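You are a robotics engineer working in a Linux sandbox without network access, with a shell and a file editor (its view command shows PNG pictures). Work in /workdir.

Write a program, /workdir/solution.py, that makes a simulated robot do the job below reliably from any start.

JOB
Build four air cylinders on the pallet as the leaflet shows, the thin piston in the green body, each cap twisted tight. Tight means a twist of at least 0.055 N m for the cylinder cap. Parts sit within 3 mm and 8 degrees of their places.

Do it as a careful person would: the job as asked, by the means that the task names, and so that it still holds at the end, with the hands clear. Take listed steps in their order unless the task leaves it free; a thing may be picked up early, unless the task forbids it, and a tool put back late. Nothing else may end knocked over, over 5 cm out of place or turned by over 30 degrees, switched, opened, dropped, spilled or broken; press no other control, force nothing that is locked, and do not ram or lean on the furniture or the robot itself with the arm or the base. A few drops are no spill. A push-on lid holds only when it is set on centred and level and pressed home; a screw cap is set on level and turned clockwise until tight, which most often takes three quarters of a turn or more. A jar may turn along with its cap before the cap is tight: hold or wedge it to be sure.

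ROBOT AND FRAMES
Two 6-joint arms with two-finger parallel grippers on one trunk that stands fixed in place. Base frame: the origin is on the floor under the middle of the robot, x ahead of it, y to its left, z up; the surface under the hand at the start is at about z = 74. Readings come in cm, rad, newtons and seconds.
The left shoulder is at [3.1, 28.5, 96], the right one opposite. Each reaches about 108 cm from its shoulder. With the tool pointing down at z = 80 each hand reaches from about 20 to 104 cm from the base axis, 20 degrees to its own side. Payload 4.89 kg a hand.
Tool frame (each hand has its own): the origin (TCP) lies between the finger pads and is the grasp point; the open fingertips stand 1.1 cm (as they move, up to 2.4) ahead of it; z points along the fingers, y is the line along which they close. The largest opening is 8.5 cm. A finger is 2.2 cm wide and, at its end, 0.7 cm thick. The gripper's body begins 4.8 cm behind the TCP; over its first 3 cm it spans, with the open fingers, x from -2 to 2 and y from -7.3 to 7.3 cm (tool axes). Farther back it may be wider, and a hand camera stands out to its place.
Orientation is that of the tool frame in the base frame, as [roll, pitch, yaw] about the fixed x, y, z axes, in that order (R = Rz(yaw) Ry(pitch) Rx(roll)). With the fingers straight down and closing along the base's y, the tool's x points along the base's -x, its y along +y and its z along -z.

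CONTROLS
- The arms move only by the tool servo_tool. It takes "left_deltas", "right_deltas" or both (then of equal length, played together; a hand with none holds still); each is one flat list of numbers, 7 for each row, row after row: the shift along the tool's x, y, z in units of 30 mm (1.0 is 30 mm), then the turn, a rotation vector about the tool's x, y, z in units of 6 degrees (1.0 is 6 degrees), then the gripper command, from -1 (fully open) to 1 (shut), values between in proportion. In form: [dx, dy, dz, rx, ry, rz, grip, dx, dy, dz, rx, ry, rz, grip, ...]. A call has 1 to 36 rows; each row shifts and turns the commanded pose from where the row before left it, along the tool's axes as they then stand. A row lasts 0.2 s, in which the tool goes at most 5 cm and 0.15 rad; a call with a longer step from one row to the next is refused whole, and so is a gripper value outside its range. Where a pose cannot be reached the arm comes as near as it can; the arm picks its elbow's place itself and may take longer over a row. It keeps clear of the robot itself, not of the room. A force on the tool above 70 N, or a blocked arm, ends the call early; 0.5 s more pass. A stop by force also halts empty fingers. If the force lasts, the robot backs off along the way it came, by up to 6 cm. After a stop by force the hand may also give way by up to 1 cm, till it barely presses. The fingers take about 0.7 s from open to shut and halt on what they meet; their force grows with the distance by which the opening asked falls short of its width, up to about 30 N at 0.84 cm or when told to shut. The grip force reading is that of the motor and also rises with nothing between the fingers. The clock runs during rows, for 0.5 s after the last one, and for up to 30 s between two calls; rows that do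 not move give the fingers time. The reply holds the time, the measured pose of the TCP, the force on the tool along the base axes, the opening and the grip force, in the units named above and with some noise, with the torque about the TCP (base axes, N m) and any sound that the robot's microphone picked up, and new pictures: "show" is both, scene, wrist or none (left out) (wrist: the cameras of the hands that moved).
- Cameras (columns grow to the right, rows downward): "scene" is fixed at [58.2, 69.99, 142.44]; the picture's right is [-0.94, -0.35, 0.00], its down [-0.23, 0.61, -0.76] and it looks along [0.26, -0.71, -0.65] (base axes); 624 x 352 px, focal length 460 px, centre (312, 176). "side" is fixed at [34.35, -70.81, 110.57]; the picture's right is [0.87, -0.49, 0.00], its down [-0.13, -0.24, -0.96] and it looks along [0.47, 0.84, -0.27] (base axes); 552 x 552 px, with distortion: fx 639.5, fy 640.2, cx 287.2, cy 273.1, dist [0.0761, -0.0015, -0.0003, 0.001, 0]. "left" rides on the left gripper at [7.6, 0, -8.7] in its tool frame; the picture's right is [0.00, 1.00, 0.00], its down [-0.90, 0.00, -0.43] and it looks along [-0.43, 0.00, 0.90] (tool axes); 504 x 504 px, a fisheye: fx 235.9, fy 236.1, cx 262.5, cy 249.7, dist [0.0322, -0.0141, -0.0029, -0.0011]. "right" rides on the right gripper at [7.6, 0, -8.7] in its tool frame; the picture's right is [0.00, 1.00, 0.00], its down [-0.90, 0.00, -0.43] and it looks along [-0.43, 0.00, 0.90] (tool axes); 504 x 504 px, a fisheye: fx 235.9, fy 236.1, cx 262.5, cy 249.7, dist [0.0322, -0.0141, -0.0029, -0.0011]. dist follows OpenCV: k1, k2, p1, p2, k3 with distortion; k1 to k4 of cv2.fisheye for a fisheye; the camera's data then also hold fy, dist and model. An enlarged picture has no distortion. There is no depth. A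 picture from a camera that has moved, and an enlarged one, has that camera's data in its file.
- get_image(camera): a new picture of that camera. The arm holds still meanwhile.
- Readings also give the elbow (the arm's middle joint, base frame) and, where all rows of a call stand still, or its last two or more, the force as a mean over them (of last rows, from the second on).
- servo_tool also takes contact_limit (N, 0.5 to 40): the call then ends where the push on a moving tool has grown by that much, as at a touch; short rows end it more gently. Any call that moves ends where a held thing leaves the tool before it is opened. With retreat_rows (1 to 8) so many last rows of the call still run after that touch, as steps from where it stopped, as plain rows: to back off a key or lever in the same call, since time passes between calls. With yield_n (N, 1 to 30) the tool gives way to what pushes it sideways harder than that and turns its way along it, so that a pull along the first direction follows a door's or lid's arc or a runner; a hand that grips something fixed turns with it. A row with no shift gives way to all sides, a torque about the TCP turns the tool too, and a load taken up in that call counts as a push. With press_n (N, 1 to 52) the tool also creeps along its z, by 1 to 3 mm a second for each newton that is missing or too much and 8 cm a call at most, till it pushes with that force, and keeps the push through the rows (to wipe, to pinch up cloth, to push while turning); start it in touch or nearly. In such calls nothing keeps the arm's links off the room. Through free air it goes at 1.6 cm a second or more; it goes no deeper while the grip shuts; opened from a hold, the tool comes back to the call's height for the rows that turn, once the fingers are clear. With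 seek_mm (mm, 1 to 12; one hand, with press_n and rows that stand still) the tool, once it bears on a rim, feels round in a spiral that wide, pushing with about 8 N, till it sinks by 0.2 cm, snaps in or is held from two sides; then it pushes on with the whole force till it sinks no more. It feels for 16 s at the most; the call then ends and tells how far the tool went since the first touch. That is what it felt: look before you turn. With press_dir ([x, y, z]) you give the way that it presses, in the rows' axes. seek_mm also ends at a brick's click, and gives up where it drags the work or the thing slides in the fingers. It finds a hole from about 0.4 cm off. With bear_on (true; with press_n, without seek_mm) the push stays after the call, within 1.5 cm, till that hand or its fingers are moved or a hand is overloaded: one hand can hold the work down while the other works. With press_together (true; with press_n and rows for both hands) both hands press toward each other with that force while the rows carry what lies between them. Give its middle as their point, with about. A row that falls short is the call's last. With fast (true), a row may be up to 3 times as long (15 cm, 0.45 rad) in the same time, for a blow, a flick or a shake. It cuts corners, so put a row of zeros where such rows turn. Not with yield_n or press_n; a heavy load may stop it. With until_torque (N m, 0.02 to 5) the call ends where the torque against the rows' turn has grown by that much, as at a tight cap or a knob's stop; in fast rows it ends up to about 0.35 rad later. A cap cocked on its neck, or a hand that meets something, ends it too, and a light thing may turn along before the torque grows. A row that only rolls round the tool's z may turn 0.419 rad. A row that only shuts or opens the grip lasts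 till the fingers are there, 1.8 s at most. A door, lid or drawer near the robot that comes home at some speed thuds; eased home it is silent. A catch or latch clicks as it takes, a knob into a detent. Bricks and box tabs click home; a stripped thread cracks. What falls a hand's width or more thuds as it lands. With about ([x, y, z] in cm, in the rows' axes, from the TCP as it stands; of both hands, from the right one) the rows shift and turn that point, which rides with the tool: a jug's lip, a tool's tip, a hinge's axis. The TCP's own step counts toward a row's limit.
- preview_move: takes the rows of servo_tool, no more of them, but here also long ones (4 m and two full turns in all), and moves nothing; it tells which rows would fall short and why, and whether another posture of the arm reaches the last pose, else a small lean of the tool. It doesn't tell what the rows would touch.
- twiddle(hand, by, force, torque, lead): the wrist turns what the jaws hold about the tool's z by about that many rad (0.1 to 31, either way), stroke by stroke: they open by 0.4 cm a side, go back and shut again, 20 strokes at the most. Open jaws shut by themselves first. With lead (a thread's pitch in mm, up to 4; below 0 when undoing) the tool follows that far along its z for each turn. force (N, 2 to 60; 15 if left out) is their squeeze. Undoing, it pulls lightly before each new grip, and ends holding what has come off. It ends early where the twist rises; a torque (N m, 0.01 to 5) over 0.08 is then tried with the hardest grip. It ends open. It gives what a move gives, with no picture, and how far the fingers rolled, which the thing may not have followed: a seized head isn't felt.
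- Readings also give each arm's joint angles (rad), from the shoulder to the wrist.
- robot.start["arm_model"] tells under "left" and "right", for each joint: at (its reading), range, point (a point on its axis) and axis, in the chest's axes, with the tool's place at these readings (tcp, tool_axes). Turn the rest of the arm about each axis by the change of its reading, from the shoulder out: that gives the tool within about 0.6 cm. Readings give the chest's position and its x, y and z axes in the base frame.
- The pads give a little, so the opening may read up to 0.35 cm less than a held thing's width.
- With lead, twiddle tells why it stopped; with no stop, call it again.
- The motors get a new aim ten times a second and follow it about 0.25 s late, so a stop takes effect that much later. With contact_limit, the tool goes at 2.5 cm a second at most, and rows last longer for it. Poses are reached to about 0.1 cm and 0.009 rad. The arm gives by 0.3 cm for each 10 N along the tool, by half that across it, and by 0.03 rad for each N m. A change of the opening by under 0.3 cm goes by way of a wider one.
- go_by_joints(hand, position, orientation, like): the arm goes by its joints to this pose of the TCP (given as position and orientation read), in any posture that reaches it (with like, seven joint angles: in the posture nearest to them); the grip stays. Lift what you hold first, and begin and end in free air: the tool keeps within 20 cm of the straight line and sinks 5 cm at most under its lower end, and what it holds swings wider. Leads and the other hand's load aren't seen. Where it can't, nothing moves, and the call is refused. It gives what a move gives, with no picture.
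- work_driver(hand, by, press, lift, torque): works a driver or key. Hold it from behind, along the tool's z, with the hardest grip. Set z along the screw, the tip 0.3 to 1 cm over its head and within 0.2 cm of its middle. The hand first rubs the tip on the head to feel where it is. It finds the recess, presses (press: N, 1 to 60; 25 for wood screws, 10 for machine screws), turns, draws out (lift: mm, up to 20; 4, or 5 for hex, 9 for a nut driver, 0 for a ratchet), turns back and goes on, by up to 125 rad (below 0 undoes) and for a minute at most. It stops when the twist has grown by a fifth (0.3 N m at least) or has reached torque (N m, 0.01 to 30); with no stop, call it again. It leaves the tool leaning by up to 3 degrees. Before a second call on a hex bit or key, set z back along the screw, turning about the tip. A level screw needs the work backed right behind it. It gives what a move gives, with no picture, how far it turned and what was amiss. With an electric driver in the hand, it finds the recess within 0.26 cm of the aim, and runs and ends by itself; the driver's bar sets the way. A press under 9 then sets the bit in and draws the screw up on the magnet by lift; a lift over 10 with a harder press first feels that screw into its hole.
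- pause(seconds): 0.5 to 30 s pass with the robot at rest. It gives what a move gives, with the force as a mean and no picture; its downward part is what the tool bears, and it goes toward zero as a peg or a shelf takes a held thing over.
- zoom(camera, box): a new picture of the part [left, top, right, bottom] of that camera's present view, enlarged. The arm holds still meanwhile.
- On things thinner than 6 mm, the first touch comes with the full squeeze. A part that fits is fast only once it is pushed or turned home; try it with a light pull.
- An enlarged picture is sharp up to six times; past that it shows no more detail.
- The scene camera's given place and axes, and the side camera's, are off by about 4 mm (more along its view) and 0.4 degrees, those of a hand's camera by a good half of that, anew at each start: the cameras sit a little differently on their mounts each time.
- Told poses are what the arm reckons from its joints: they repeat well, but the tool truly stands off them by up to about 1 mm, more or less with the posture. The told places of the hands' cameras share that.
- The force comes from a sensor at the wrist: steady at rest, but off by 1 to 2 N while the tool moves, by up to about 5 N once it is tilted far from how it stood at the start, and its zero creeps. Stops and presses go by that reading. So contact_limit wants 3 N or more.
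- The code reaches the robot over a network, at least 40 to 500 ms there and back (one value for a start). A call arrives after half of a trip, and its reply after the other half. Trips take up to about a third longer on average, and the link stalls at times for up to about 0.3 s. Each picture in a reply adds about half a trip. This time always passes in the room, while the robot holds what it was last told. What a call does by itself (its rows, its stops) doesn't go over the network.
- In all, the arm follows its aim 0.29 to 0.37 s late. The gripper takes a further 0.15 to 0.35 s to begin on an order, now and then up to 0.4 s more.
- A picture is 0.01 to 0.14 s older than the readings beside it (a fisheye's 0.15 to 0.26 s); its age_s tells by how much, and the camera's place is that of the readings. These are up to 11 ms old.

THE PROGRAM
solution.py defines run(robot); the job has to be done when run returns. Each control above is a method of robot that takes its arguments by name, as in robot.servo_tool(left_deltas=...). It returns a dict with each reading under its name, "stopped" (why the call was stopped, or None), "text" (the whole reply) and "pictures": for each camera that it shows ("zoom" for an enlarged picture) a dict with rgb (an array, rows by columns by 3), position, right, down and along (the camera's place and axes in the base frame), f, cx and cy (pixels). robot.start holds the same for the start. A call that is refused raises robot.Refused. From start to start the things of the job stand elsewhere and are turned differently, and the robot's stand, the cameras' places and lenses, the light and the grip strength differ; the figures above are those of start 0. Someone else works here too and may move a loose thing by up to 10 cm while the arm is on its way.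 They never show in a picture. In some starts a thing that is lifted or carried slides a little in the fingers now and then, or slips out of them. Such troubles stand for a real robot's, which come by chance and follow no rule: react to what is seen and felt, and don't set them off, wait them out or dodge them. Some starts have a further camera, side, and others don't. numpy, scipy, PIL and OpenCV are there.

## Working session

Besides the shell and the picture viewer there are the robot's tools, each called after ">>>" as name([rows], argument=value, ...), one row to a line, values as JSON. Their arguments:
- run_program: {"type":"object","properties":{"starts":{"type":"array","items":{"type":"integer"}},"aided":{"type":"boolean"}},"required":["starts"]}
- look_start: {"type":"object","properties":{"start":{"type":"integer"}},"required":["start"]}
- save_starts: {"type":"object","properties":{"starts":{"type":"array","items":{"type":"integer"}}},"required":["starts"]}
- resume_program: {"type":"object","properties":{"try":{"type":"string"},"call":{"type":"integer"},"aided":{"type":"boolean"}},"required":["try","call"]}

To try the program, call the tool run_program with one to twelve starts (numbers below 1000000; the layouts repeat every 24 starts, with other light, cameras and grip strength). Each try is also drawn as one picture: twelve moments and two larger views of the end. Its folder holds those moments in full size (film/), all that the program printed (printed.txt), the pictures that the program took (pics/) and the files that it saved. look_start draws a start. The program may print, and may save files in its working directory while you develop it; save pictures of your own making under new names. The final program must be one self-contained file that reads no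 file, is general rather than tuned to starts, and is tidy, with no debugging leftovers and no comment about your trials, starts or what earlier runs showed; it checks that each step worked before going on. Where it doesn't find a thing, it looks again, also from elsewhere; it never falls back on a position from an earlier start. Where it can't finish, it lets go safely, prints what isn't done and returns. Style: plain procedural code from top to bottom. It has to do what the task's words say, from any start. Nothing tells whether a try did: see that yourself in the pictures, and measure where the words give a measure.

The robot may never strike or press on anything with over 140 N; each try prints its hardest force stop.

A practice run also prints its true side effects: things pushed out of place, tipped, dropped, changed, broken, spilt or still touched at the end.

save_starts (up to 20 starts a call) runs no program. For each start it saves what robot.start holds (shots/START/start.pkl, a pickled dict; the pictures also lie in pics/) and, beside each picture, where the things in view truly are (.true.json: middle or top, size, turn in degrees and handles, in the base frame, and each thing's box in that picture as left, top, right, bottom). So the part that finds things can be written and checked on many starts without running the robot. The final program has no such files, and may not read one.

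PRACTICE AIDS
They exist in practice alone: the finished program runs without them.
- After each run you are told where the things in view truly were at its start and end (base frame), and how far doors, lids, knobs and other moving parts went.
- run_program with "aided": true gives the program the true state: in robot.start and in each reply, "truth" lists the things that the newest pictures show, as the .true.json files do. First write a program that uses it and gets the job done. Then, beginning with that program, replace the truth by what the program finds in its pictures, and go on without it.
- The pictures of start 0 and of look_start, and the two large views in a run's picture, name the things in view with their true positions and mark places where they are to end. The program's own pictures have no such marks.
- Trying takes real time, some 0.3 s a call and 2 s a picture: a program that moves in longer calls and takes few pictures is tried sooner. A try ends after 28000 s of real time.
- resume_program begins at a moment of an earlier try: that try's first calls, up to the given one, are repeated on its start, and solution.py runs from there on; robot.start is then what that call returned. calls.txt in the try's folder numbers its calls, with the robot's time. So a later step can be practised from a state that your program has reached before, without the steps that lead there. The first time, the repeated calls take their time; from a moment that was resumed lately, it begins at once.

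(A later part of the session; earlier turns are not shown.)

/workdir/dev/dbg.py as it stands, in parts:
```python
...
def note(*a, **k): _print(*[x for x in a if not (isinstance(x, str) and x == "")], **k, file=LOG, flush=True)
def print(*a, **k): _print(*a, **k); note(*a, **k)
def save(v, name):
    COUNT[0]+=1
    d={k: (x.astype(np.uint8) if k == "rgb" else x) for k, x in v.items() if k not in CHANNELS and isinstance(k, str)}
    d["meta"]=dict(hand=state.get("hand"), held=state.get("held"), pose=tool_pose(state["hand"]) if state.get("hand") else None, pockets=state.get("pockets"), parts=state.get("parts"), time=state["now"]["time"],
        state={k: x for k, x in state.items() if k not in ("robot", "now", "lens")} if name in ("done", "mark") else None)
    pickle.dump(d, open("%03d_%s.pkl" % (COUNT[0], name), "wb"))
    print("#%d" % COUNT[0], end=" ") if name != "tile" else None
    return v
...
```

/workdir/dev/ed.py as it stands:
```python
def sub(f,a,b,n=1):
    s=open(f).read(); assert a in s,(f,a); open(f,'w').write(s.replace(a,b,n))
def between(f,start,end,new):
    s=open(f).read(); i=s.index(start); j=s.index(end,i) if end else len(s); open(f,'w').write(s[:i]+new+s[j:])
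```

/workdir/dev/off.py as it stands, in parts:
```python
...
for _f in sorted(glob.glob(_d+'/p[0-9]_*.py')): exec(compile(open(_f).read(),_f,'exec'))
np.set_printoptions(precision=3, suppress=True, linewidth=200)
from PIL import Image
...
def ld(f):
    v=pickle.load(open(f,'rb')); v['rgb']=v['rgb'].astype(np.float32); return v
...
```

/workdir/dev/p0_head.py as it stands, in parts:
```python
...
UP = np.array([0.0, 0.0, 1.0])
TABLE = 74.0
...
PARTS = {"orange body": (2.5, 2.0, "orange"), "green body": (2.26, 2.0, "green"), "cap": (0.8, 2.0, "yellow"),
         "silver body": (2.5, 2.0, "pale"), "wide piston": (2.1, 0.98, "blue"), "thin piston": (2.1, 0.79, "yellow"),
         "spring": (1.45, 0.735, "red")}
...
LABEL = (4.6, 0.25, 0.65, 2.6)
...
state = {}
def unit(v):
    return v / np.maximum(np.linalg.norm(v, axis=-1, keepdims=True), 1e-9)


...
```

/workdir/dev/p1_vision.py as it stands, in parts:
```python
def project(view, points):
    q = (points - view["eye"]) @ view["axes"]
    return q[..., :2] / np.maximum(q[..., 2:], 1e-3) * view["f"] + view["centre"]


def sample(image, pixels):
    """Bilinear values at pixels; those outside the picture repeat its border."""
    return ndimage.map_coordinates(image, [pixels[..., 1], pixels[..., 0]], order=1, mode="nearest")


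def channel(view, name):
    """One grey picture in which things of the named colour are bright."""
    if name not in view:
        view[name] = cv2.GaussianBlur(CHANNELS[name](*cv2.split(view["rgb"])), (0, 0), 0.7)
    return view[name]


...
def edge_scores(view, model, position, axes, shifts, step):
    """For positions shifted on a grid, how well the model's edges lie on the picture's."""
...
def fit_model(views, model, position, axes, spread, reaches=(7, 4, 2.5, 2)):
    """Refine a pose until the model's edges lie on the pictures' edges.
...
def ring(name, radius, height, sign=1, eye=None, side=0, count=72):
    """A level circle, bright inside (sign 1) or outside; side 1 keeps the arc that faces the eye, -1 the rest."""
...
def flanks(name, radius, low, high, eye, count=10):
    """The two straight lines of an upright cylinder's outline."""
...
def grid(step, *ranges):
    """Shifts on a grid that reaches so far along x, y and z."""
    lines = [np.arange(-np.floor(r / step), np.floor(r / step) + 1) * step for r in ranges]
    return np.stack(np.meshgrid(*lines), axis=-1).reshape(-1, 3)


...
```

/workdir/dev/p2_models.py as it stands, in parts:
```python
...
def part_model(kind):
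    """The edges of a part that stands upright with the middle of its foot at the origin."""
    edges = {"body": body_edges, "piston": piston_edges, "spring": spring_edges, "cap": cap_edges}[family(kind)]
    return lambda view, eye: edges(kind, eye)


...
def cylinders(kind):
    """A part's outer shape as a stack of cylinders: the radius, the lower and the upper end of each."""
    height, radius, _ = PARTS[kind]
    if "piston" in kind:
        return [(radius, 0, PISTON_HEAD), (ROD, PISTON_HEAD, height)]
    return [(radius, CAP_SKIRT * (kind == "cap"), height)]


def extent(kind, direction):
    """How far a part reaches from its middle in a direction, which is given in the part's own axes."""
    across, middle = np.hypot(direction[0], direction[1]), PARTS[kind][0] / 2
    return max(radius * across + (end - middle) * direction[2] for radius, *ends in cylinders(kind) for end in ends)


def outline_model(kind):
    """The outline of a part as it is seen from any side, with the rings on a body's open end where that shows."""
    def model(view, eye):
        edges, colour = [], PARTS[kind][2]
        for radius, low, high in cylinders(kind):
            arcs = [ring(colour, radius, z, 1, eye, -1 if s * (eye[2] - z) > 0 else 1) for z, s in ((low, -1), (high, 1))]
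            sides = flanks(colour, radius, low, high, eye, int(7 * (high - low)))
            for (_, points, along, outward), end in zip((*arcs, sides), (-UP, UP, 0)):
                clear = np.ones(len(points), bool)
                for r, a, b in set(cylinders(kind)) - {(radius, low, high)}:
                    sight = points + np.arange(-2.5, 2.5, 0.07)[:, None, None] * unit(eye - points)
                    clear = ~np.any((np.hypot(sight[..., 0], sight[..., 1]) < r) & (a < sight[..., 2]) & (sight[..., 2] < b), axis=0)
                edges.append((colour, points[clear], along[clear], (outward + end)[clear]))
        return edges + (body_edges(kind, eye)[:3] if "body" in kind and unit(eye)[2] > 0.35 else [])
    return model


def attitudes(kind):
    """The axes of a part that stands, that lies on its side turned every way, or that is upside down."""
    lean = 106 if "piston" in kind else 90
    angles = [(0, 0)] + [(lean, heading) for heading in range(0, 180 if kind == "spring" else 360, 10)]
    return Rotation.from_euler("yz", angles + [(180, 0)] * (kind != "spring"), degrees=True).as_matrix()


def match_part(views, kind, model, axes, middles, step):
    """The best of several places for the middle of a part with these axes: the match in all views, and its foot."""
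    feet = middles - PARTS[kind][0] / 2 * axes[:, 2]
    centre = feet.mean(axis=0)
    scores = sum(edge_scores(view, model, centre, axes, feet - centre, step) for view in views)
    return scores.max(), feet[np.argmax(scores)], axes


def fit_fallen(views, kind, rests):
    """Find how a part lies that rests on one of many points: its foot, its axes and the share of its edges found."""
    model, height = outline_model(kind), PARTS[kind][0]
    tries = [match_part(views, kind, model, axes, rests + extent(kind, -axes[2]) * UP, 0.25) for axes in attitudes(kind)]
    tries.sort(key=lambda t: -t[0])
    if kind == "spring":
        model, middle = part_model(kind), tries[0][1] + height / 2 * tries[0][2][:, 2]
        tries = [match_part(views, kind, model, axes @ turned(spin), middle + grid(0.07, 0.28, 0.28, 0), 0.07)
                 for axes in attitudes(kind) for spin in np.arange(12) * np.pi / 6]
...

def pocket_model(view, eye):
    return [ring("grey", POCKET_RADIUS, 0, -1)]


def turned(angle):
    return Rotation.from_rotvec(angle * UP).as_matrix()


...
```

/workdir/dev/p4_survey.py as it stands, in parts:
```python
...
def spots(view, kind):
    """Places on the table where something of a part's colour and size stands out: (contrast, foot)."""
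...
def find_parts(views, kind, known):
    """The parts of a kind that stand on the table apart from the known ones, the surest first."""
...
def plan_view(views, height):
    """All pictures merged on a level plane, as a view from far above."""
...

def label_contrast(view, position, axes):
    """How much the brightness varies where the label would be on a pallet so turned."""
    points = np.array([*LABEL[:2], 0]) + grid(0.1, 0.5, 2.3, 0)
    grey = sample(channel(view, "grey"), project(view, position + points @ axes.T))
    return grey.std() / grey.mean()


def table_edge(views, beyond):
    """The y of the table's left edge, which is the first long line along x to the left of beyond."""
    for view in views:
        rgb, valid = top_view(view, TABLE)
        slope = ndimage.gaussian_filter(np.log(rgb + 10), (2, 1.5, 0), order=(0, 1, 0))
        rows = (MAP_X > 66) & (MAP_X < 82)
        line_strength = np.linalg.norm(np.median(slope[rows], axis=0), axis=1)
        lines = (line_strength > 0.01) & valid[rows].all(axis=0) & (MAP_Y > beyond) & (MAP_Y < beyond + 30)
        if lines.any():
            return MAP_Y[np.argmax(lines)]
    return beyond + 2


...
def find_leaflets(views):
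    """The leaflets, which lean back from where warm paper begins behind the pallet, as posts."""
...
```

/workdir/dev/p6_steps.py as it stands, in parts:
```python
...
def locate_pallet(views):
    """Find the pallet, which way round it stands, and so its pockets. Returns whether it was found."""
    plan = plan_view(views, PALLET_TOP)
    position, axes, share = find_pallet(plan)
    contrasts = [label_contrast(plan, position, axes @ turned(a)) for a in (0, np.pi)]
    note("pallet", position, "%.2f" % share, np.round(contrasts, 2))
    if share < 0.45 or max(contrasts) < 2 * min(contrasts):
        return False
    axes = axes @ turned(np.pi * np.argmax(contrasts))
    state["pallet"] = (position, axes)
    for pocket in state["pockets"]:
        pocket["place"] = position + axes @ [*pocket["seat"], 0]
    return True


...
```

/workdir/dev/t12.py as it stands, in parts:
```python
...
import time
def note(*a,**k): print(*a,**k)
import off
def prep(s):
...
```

View /workdir/m.png

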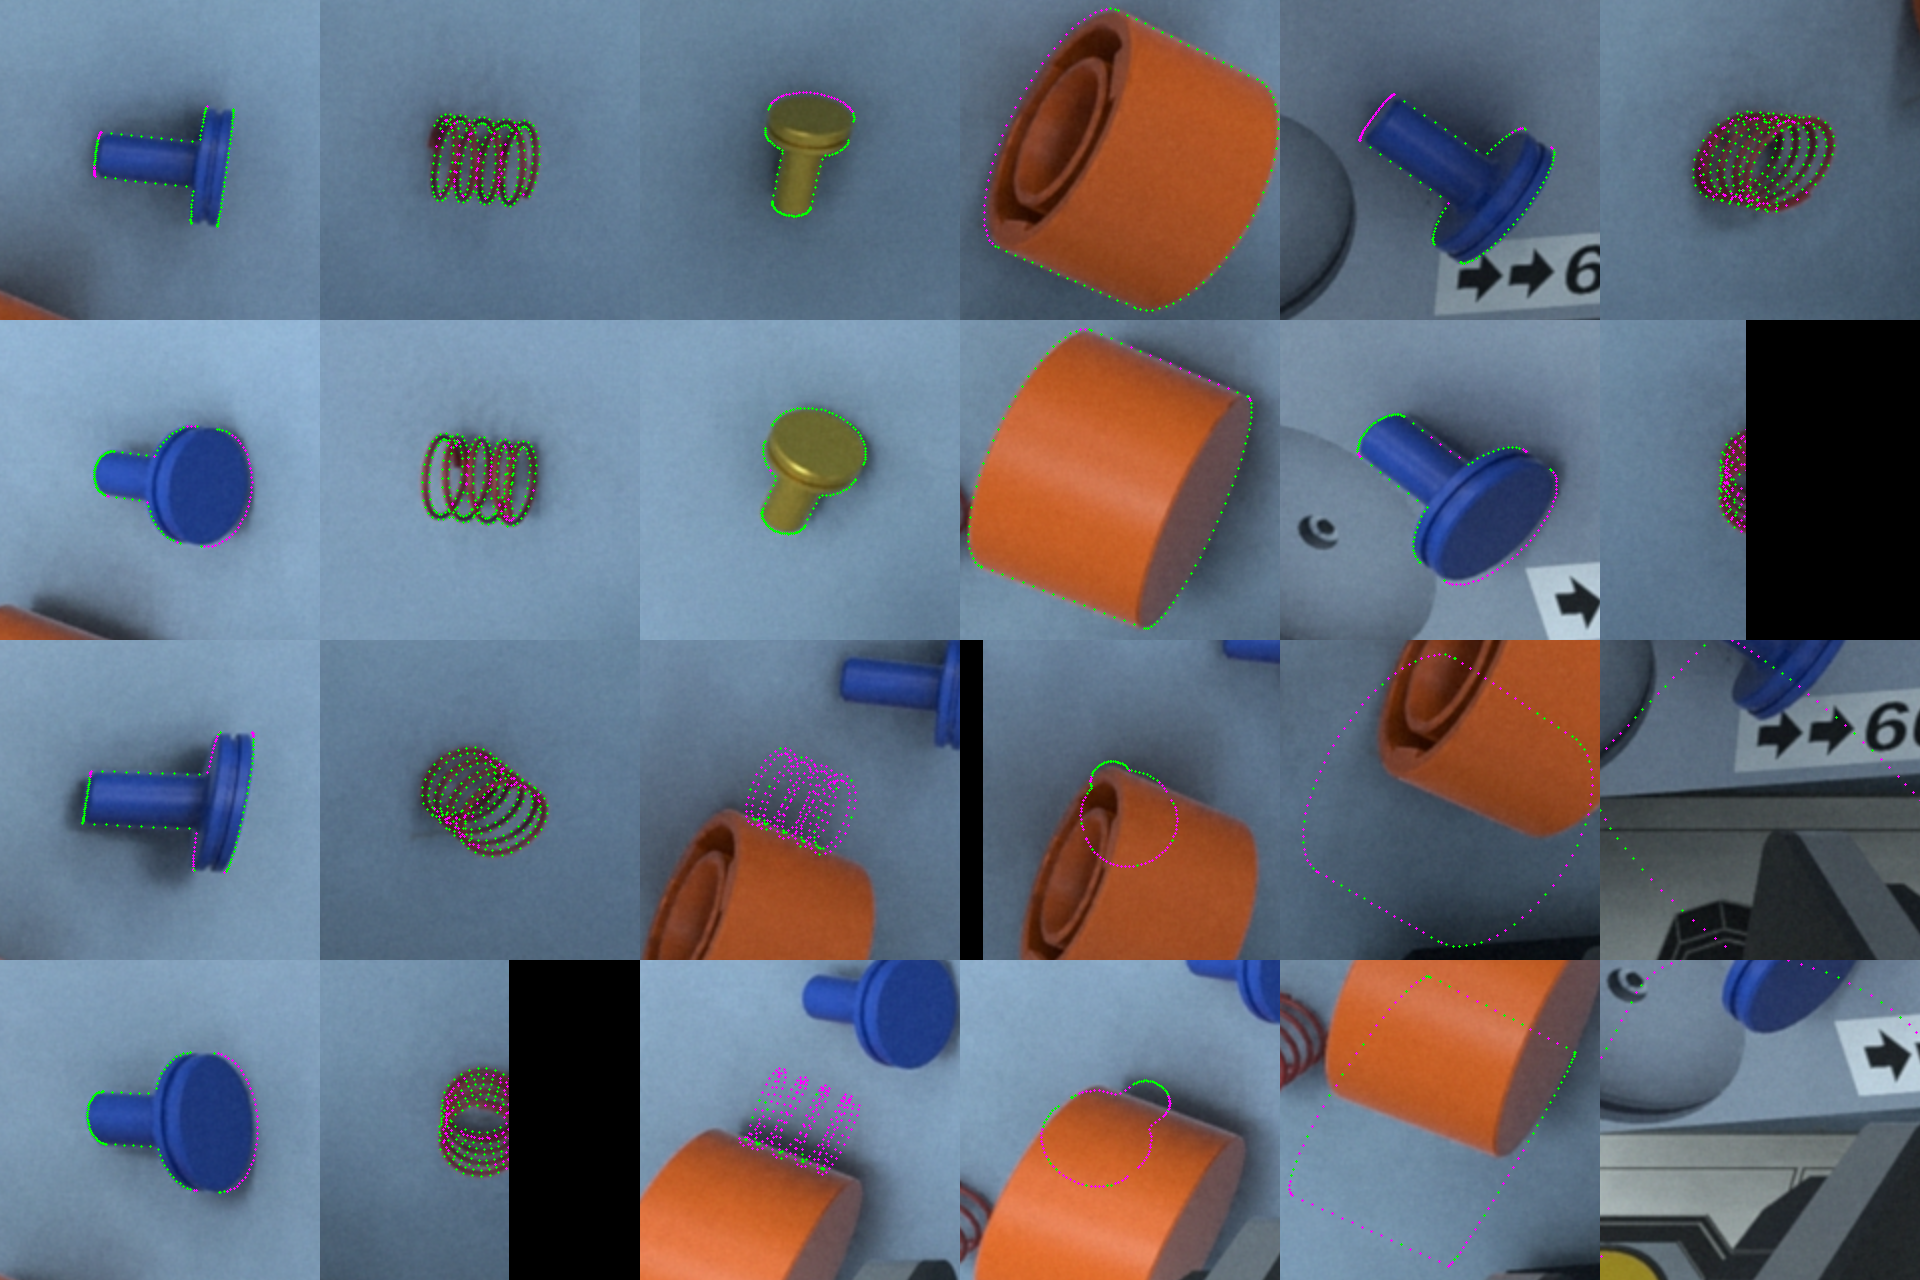

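```bash
cd /workdir/dev; cat > x.py <<'E'
from ed import *
between('p2_models.py','def outline_model(','def pocket_model(','''def outline_model(kind):
    """The outline of a part as it is seen from any side."""
    def model(view, eye):
        edges, colour = [], PARTS[kind][2]
        for radius, low, high in cylinders(kind):
            arcs = [ring(colour, radius - 0.01, z - 0.03 * s, 1, eye, -1 if s * (eye[2] - z) > 0 else 1, int(45 * radius))
                    for z, s in ((low, -1), (high, 1))]
            sides = flanks(colour, radius, low + 0.05, high - 0.05, eye, int(7 * (high - low)))
            for (_, points, along, outward), end in zip((*arcs, sides), (-UP, UP, 0)):
                clear = np.ones(len(points), bool)
                for r, a, b in set(cylinders(kind)) - {(radius, low, high)}:
                    x, y, z = (points + np.arange(-2.5, 2.5, 0.07)[:, None, None] * unit(eye - points)).T
                    clear = ~np.any((np.hypot(x, y) < r) & (a < z) & (z < b), axis=1)
                edges.append((colour, points[clear], along[clear], (outward + end)[clear]))
        return edges
    return model


def attitudes(kind):
    """The axes of a part that stands, lies on its side or is upside down, as far as its outline tells these apart."""
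    piston = "piston" in kind
    angles = [(106 if piston else 90, heading) for heading in range(0, 360 if piston else 180, 10)]
    return Rotation.from_euler("yz", [(0, 0)] + angles + [(180, 0)] * (kind == "cap"), degrees=True).as_matrix()


def match_part(views, kind, model, axes, middles, step):
    """The best of many places for the middle of a part with these axes: its score in all views, its foot and axes."""
    feet = middles - PARTS[kind][0] / 2 * axes[:, 2]
    centre = feet.mean(axis=0)
    scores = sum(edge_scores(view, model, centre, axes, feet - centre, step) for view in views)
    return scores.max(), feet[np.argmax(scores)], axes


def contrast_at(view, points):
    grey = sample(channel(view, "grey"), project(view, points))
    return grey.std() / grey.mean()


def open_end_first(views, kind, foot, axes):
    """Turn a body's pose end for end where need be: its closed end looks plain, its open end does not."""
    ends = [(foot, axes), (foot + PARTS[kind][0] * axes[:, 2], axes * [1, -1, -1])]
    view, end = min(product(views, (0, 1)), key=lambda c: unit(c[0]["eye"] - ends[c[1]][0]) @ ends[c[1]][1][:, 2])
    face = ends[end][0] + grid(0.1, 1.25, 1.25, 0) @ axes.T
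    note("  end contrast %.2f" % contrast_at(view, face), end="")
    return ends[end if contrast_at(view, face) < 0.13 else 1 - end]


def fit_fallen(views, kind, rests):
    """Find how a part lies that rests on one of many points: its foot, its axes and the share of its edges found."""
    model, reaches = outline_model(kind), (9, 6, 4, 2.5, 2)
    tries = [match_part(views, kind, model, axes, rests + extent(kind, -axes[2]) * UP, 0.25) for axes in attitudes(kind)]
    if kind == "spring":
        _, foot, axes = max(tries, key=lambda t: t[0])
        middles = foot + PARTS[kind][0] / 2 * axes[:, 2] + grid(0.07, 0.28, 0.28, 0)
        model, reaches = part_model(kind), (5, 3, 2)
        tries = [match_part(views, kind, model, axes @ turned(spin), middles, 0.07)
                 for axes in attitudes(kind) for spin in np.arange(12) * np.pi / 6]
    fits = [fit_model(views, model, foot, axes, [0.3] * 3 + [0.2] * 3, reaches)
            for _, foot, axes in sorted(tries, key=lambda t: -t[0])[:6]]
    foot, axes, share = max(fits, key=lambda fit: fit[2])
    return *(open_end_first(views, kind, foot, axes) if "body" in kind else (foot, axes)), share


''')
between('p4_survey.py','def label_contrast(','def table_edge(','')
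sub('p6_steps.py','''    contrasts = [label_contrast(plan, position, axes @ turned(a)) for a in (0, np.pi)]''','''    label = [*LABEL[:2], 0] + grid(0.1, 0.5, 2.3, 0)
    contrasts = [contrast_at(plan, position + label @ (axes @ turned(a)).T) for a in (0, np.pi)]''')
sub('off.py','np.set_printoptions','def note(*a,**k): print(*a,**k)\nnp.set_printoptions')
E
python x.py; python t22.py; cat > t23.py <<'E'
from off import *
import off
fs=sorted(glob.glob('/workdir/runs/025_start53/*_tile.pkl'))[8:]
V=[ld(f) for f in fs]
m=ld('/workdir/runs/025_start53/047_mark.pkl')['meta']['state']; state.update(m); state['parts']=[]
print(locate_pallet(V))
needed=[k for p in state['pockets'] for k in p['wanted']]
state['leaflets']=find_leaflets(V)
for kind in PARTS:
    f=find_parts(V,kind,state['parts'])
    print(kind,[(p['foot'][:2].round(1).tolist(),round(p['score'],2)) for p in f])
    state['parts']+=f[:needed.count(kind)]
for kind in PARTS:
    out=[]
    for c,foot in sorted([s for v in V for s in spots(v,kind)],key=lambda s:-s[0]):
        if any(np.linalg.norm(p['foot']-foot)<PARTS[p['kind']][1]+.9 for p in state['parts']) or np.hypot(*(state["leaflets"][:, :2] - foot[:2]).T).min() < 1: continue
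        if any(np.linalg.norm(o[1]-foot)<2 for o in out): continue
        out.append((c,foot))
    print(kind,len(out),' '.join('%.2f(%.1f,%.1f)'%(c,*f[:2]) for c,f in out[:14]))
Image.fromarray(plan_view(V,TABLE)['rgb'].astype(np.uint8)[::-1,::-1]).resize((1888,1088)).save('/workdir/m2.png')
E
python t23.py
```

```text
wide piston (65.8, -2) [65.792 -2.005 74.727] lean 111 head -88 share 0.90 support 73.99 0.3s
spring (66.9, 6.1) [66.874  6.084 74.745] lean 90 head 85 share 0.81 support 74.01 0.5s
thin piston (70.4, -17.3) [ 70.34  -17.342  74.624] lean 105 head -34 share 1.00 support 73.99 0.3s
  end contrast 0.27orange body (70.1, -4.6) [70.051 -4.556 76.001] lean 91 head -115 share 0.98 support 73.99 0.2s
wide piston (83.2, 0.4) [83.149  0.372 78.826] lean 107 head -121 share 0.69 support 78.08 0.5s
spring (71.2, -9) [71.234 -8.978 74.707] lean 1 head 62 share 0.46 support 73.97 0.5s
wide piston (65.8, -2) [65.776 -2.    74.745] lean 110 head -89 share 0.85 support 74.03 0.3s
spring (69.6, 13.2) [69.62  13.236 74.693] lean 1 head 49 share 0.63 support 73.95 0.5s
spring (65.8, -2) [68.303 -4.004 74.682] lean 92 head 169 share 0.23 support 73.93 0.5s
thin piston (65.8, -2) [64.795 -1.7   74.685] lean 106 head -74 share 0.19 support 74.03 0.3s
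  end contrast 0.29silver body (70.1, -4.6) [71.962 -5.505 76.067] lean 88 head -124 share 0.39 support 74.02 0.2s
  end contrast 0.47silver body (83.2, 0.4) [85.986  1.816 80.126] lean 93 head -164 share 0.32 support 78.06 0.3s
pallet [80.9    2.848 78.04 ] 0.95 [0.26 0.01]
True
orange body [([77.5, 23.5], np.float32(1.93))]
green body [([62.3, 26.1], np.float32(1.9))]
cap [([82.7, -20.0], np.float32(2.0)), ([61.9, -11.1], np.float32(1.98)), ([63.4, 20.0], np.float32(1.98)), ([96.7, -24.2], np.float32(1.8))]
silver body [([75.1, 30.9], np.float32(1.7))]
wide piston [([84.4, 26.8], np.float32(1.8))]
thin piston [([65.1, -45.2], np.float32(1.05)), ([111.1, -54.9], np.float32(1.01))]
spring [([71.3, -9.1], np.float32(1.22)), ([67.0, 6.1], np.float32(1.21)), ([68.1, -23.4], np.float32(1.2)), ([69.7, 13.2], np.float32(1.19)), ([71.6, -4.9], np.float32(0.94)), ([68.9, -3.9], np.float32(0.9)), ([68.3, -5.3], np.float32(0.63))]
orange body 1 0.97(70.0,-4.8)
green body 0 
cap 14 0.29(66.8,-38.0) 0.27(106.4,-24.4) 0.27(59.1,-24.4) 0.22(70.8,-24.5) 0.22(65.1,-24.5) 0.21(111.0,-56.0) 0.18(88.8,-24.5) 0.17(69.4,-18.0) 0.17(70.4,-16.2) 0.17(85.1,-24.6) 0.17(102.2,-24.5) 0.17(80.1,-25.0) 0.17(75.9,-24.6) 0.17(61.9,-24.6)
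silver body 62 0.55(67.2,-37.6) 0.45(70.0,-30.6) 0.39(102.1,26.0) 0.38(110.2,-40.0) 0.33(110.0,-53.4) 0.33(110.2,-45.6) 0.32(77.5,-56.0) 0.32(65.5,-2.6) 0.32(110.6,-32.4) 0.32(75.8,9.2) 0.31(110.5,-30.2) 0.31(71.0,-3.5) 0.30(77.0,-4.5) 0.29(66.0,-0.6)
wide piston 5 0.90(65.8,-1.6) 0.80(84.4,-2.5) 0.70(84.2,0.4) 0.68(84.5,3.5) 0.31(78.5,-43.6)
thin piston 17 0.80(70.0,-17.4) 0.69(107.8,-24.6) 0.69(57.6,-24.8) 0.59(69.5,-24.4) 0.59(66.2,-24.4) 0.58(103.4,-24.8) 0.52(85.1,-24.2) 0.52(81.0,-24.5) 0.52(89.1,-24.5) 0.51(74.0,-24.8) 0.51(78.6,-24.4) 0.51(92.8,-24.6) 0.51(62.4,-24.4) 0.51(76.4,-24.4)
spring 7 0.59(71.5,-4.4) 0.58(112.6,-8.0) 0.58(69.6,-3.4) 0.57(112.5,-16.8) 0.55(112.5,-0.4) 0.43(112.2,8.4) 0.26(68.9,-5.6)
```

View /workdir/m2.png

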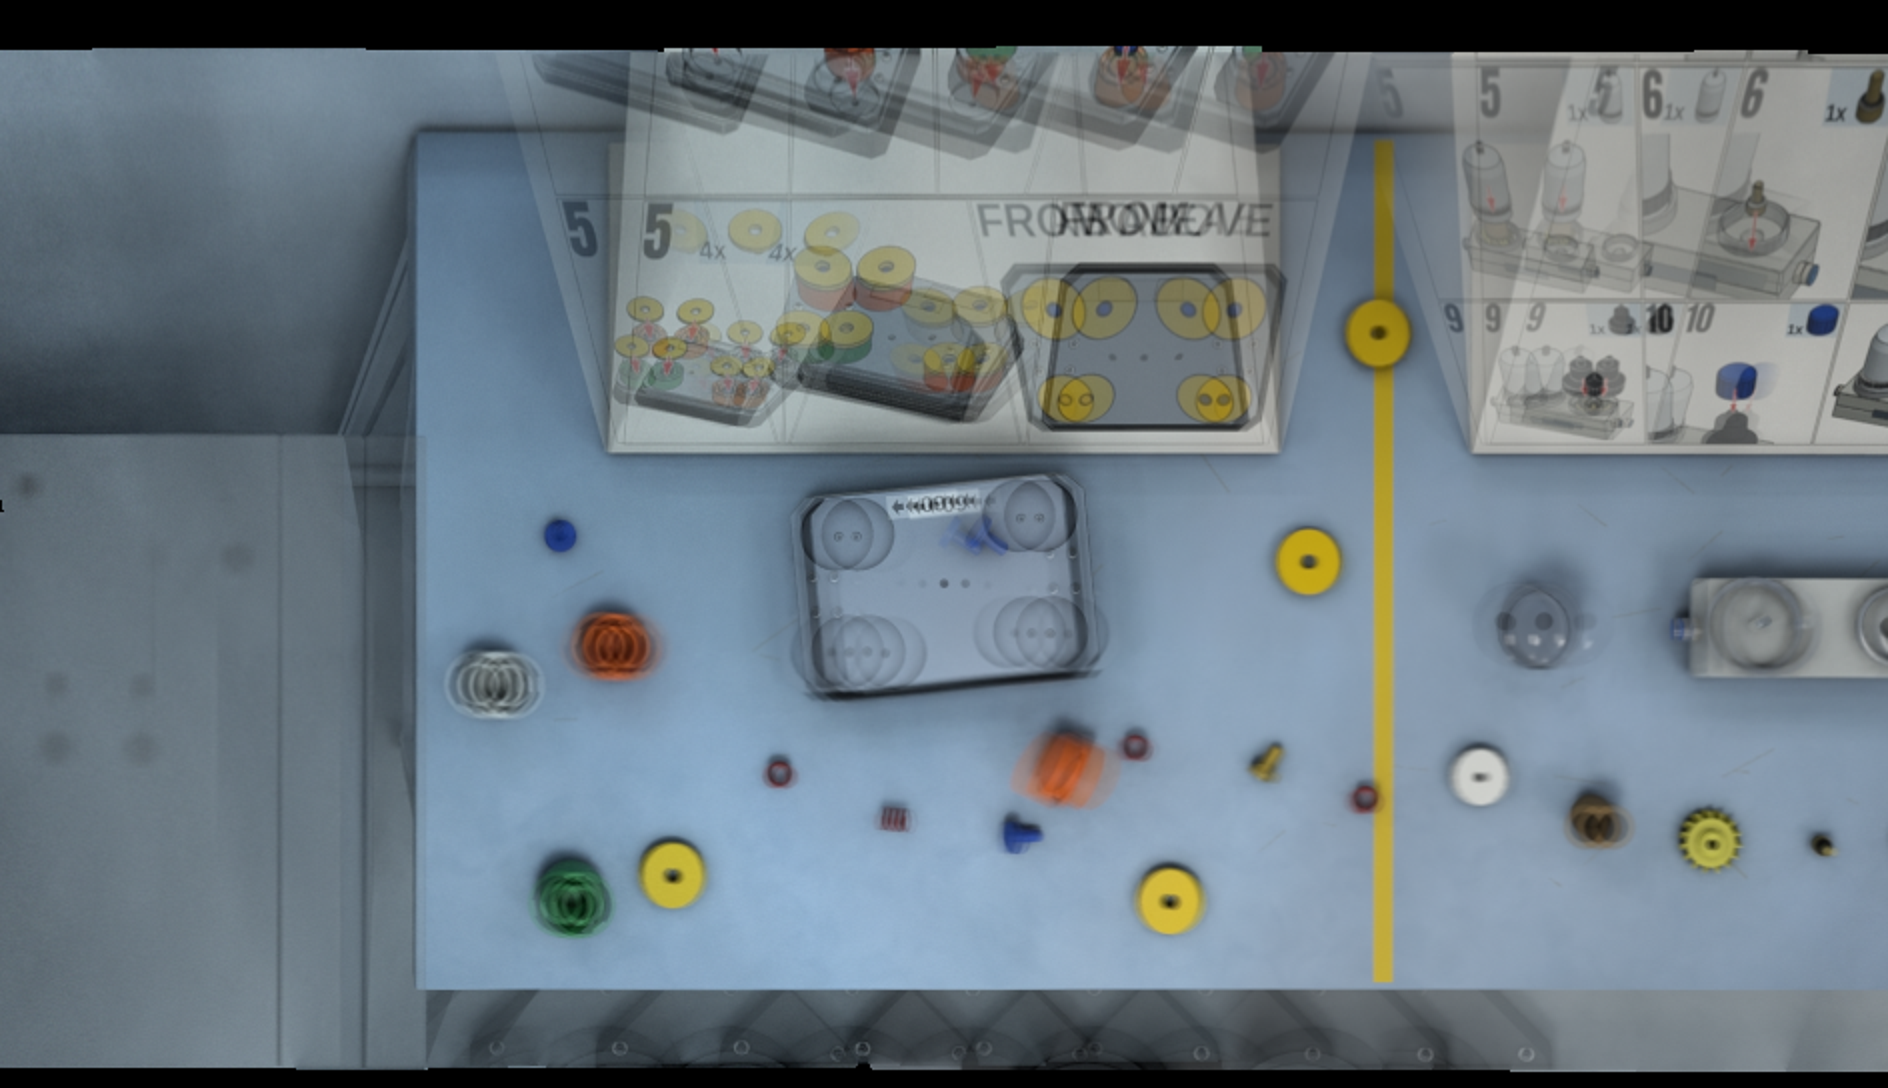

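```bash
cd /workdir; cat dev/stats.py; for r in runs/023_* runs/024_*; do grep -ho "held \[[^]]*\] \[[^]]*\] [0-9.]*" $r/printed.txt | python -c "
import sys,re,numpy as np
A=np.array([[float(x) for x in re.findall(r'-?\d+\.?\d*',l)] for l in sys.stdin]); 
print(len(A), np.sort(np.hypot(A[:,3],A[:,4]))[-6:].round(1), np.abs(A[:,:3]).max(0))"; done
```

```text
import re,sys,glob,os,numpy as np
for pat in sys.argv[1:]:
  for d in sorted(glob.glob('/workdir/runs/%s*'%pat)):
    f=d+'/log.txt' if os.path.exists(d+'/log.txt') else d+'/printed.txt'; kind=''
    for l in open(f):
        m=re.search(r'ADD ([a-z ]+) \[',l)
        if m: kind=m.group(1)
        m=re.search(r'#(\d+)\s+held \[([^\]]*)\] \[([^\]]*)\] ([\d.]+)',l)
        if m:
            o=np.array(m.group(2).split(),float); t=np.array(m.group(3).split(),float)
            if abs(o).max()>.09 or abs(t).max()>1.5 or float(m.group(4))<.53: print(d[-11:],kind,l.strip()[:120])
32 [0.6 0.6 0.7 0.8 0.8 1. ] [0.068 0.025 0.068]
30 [0.6 0.6 0.7 0.9 1.  1.1] [0.071 0.018 0.087]
36 [0.5 0.5 0.7 0.9 0.9 1.1] [0.071 0.019 0.05 ]
32 [0.6 0.6 0.7 0.7 0.8 0.8] [0.129 0.016 0.046]
33 [0.7 0.8 1.  1.2 1.3 1.3] [0.133 0.054 0.043]
```

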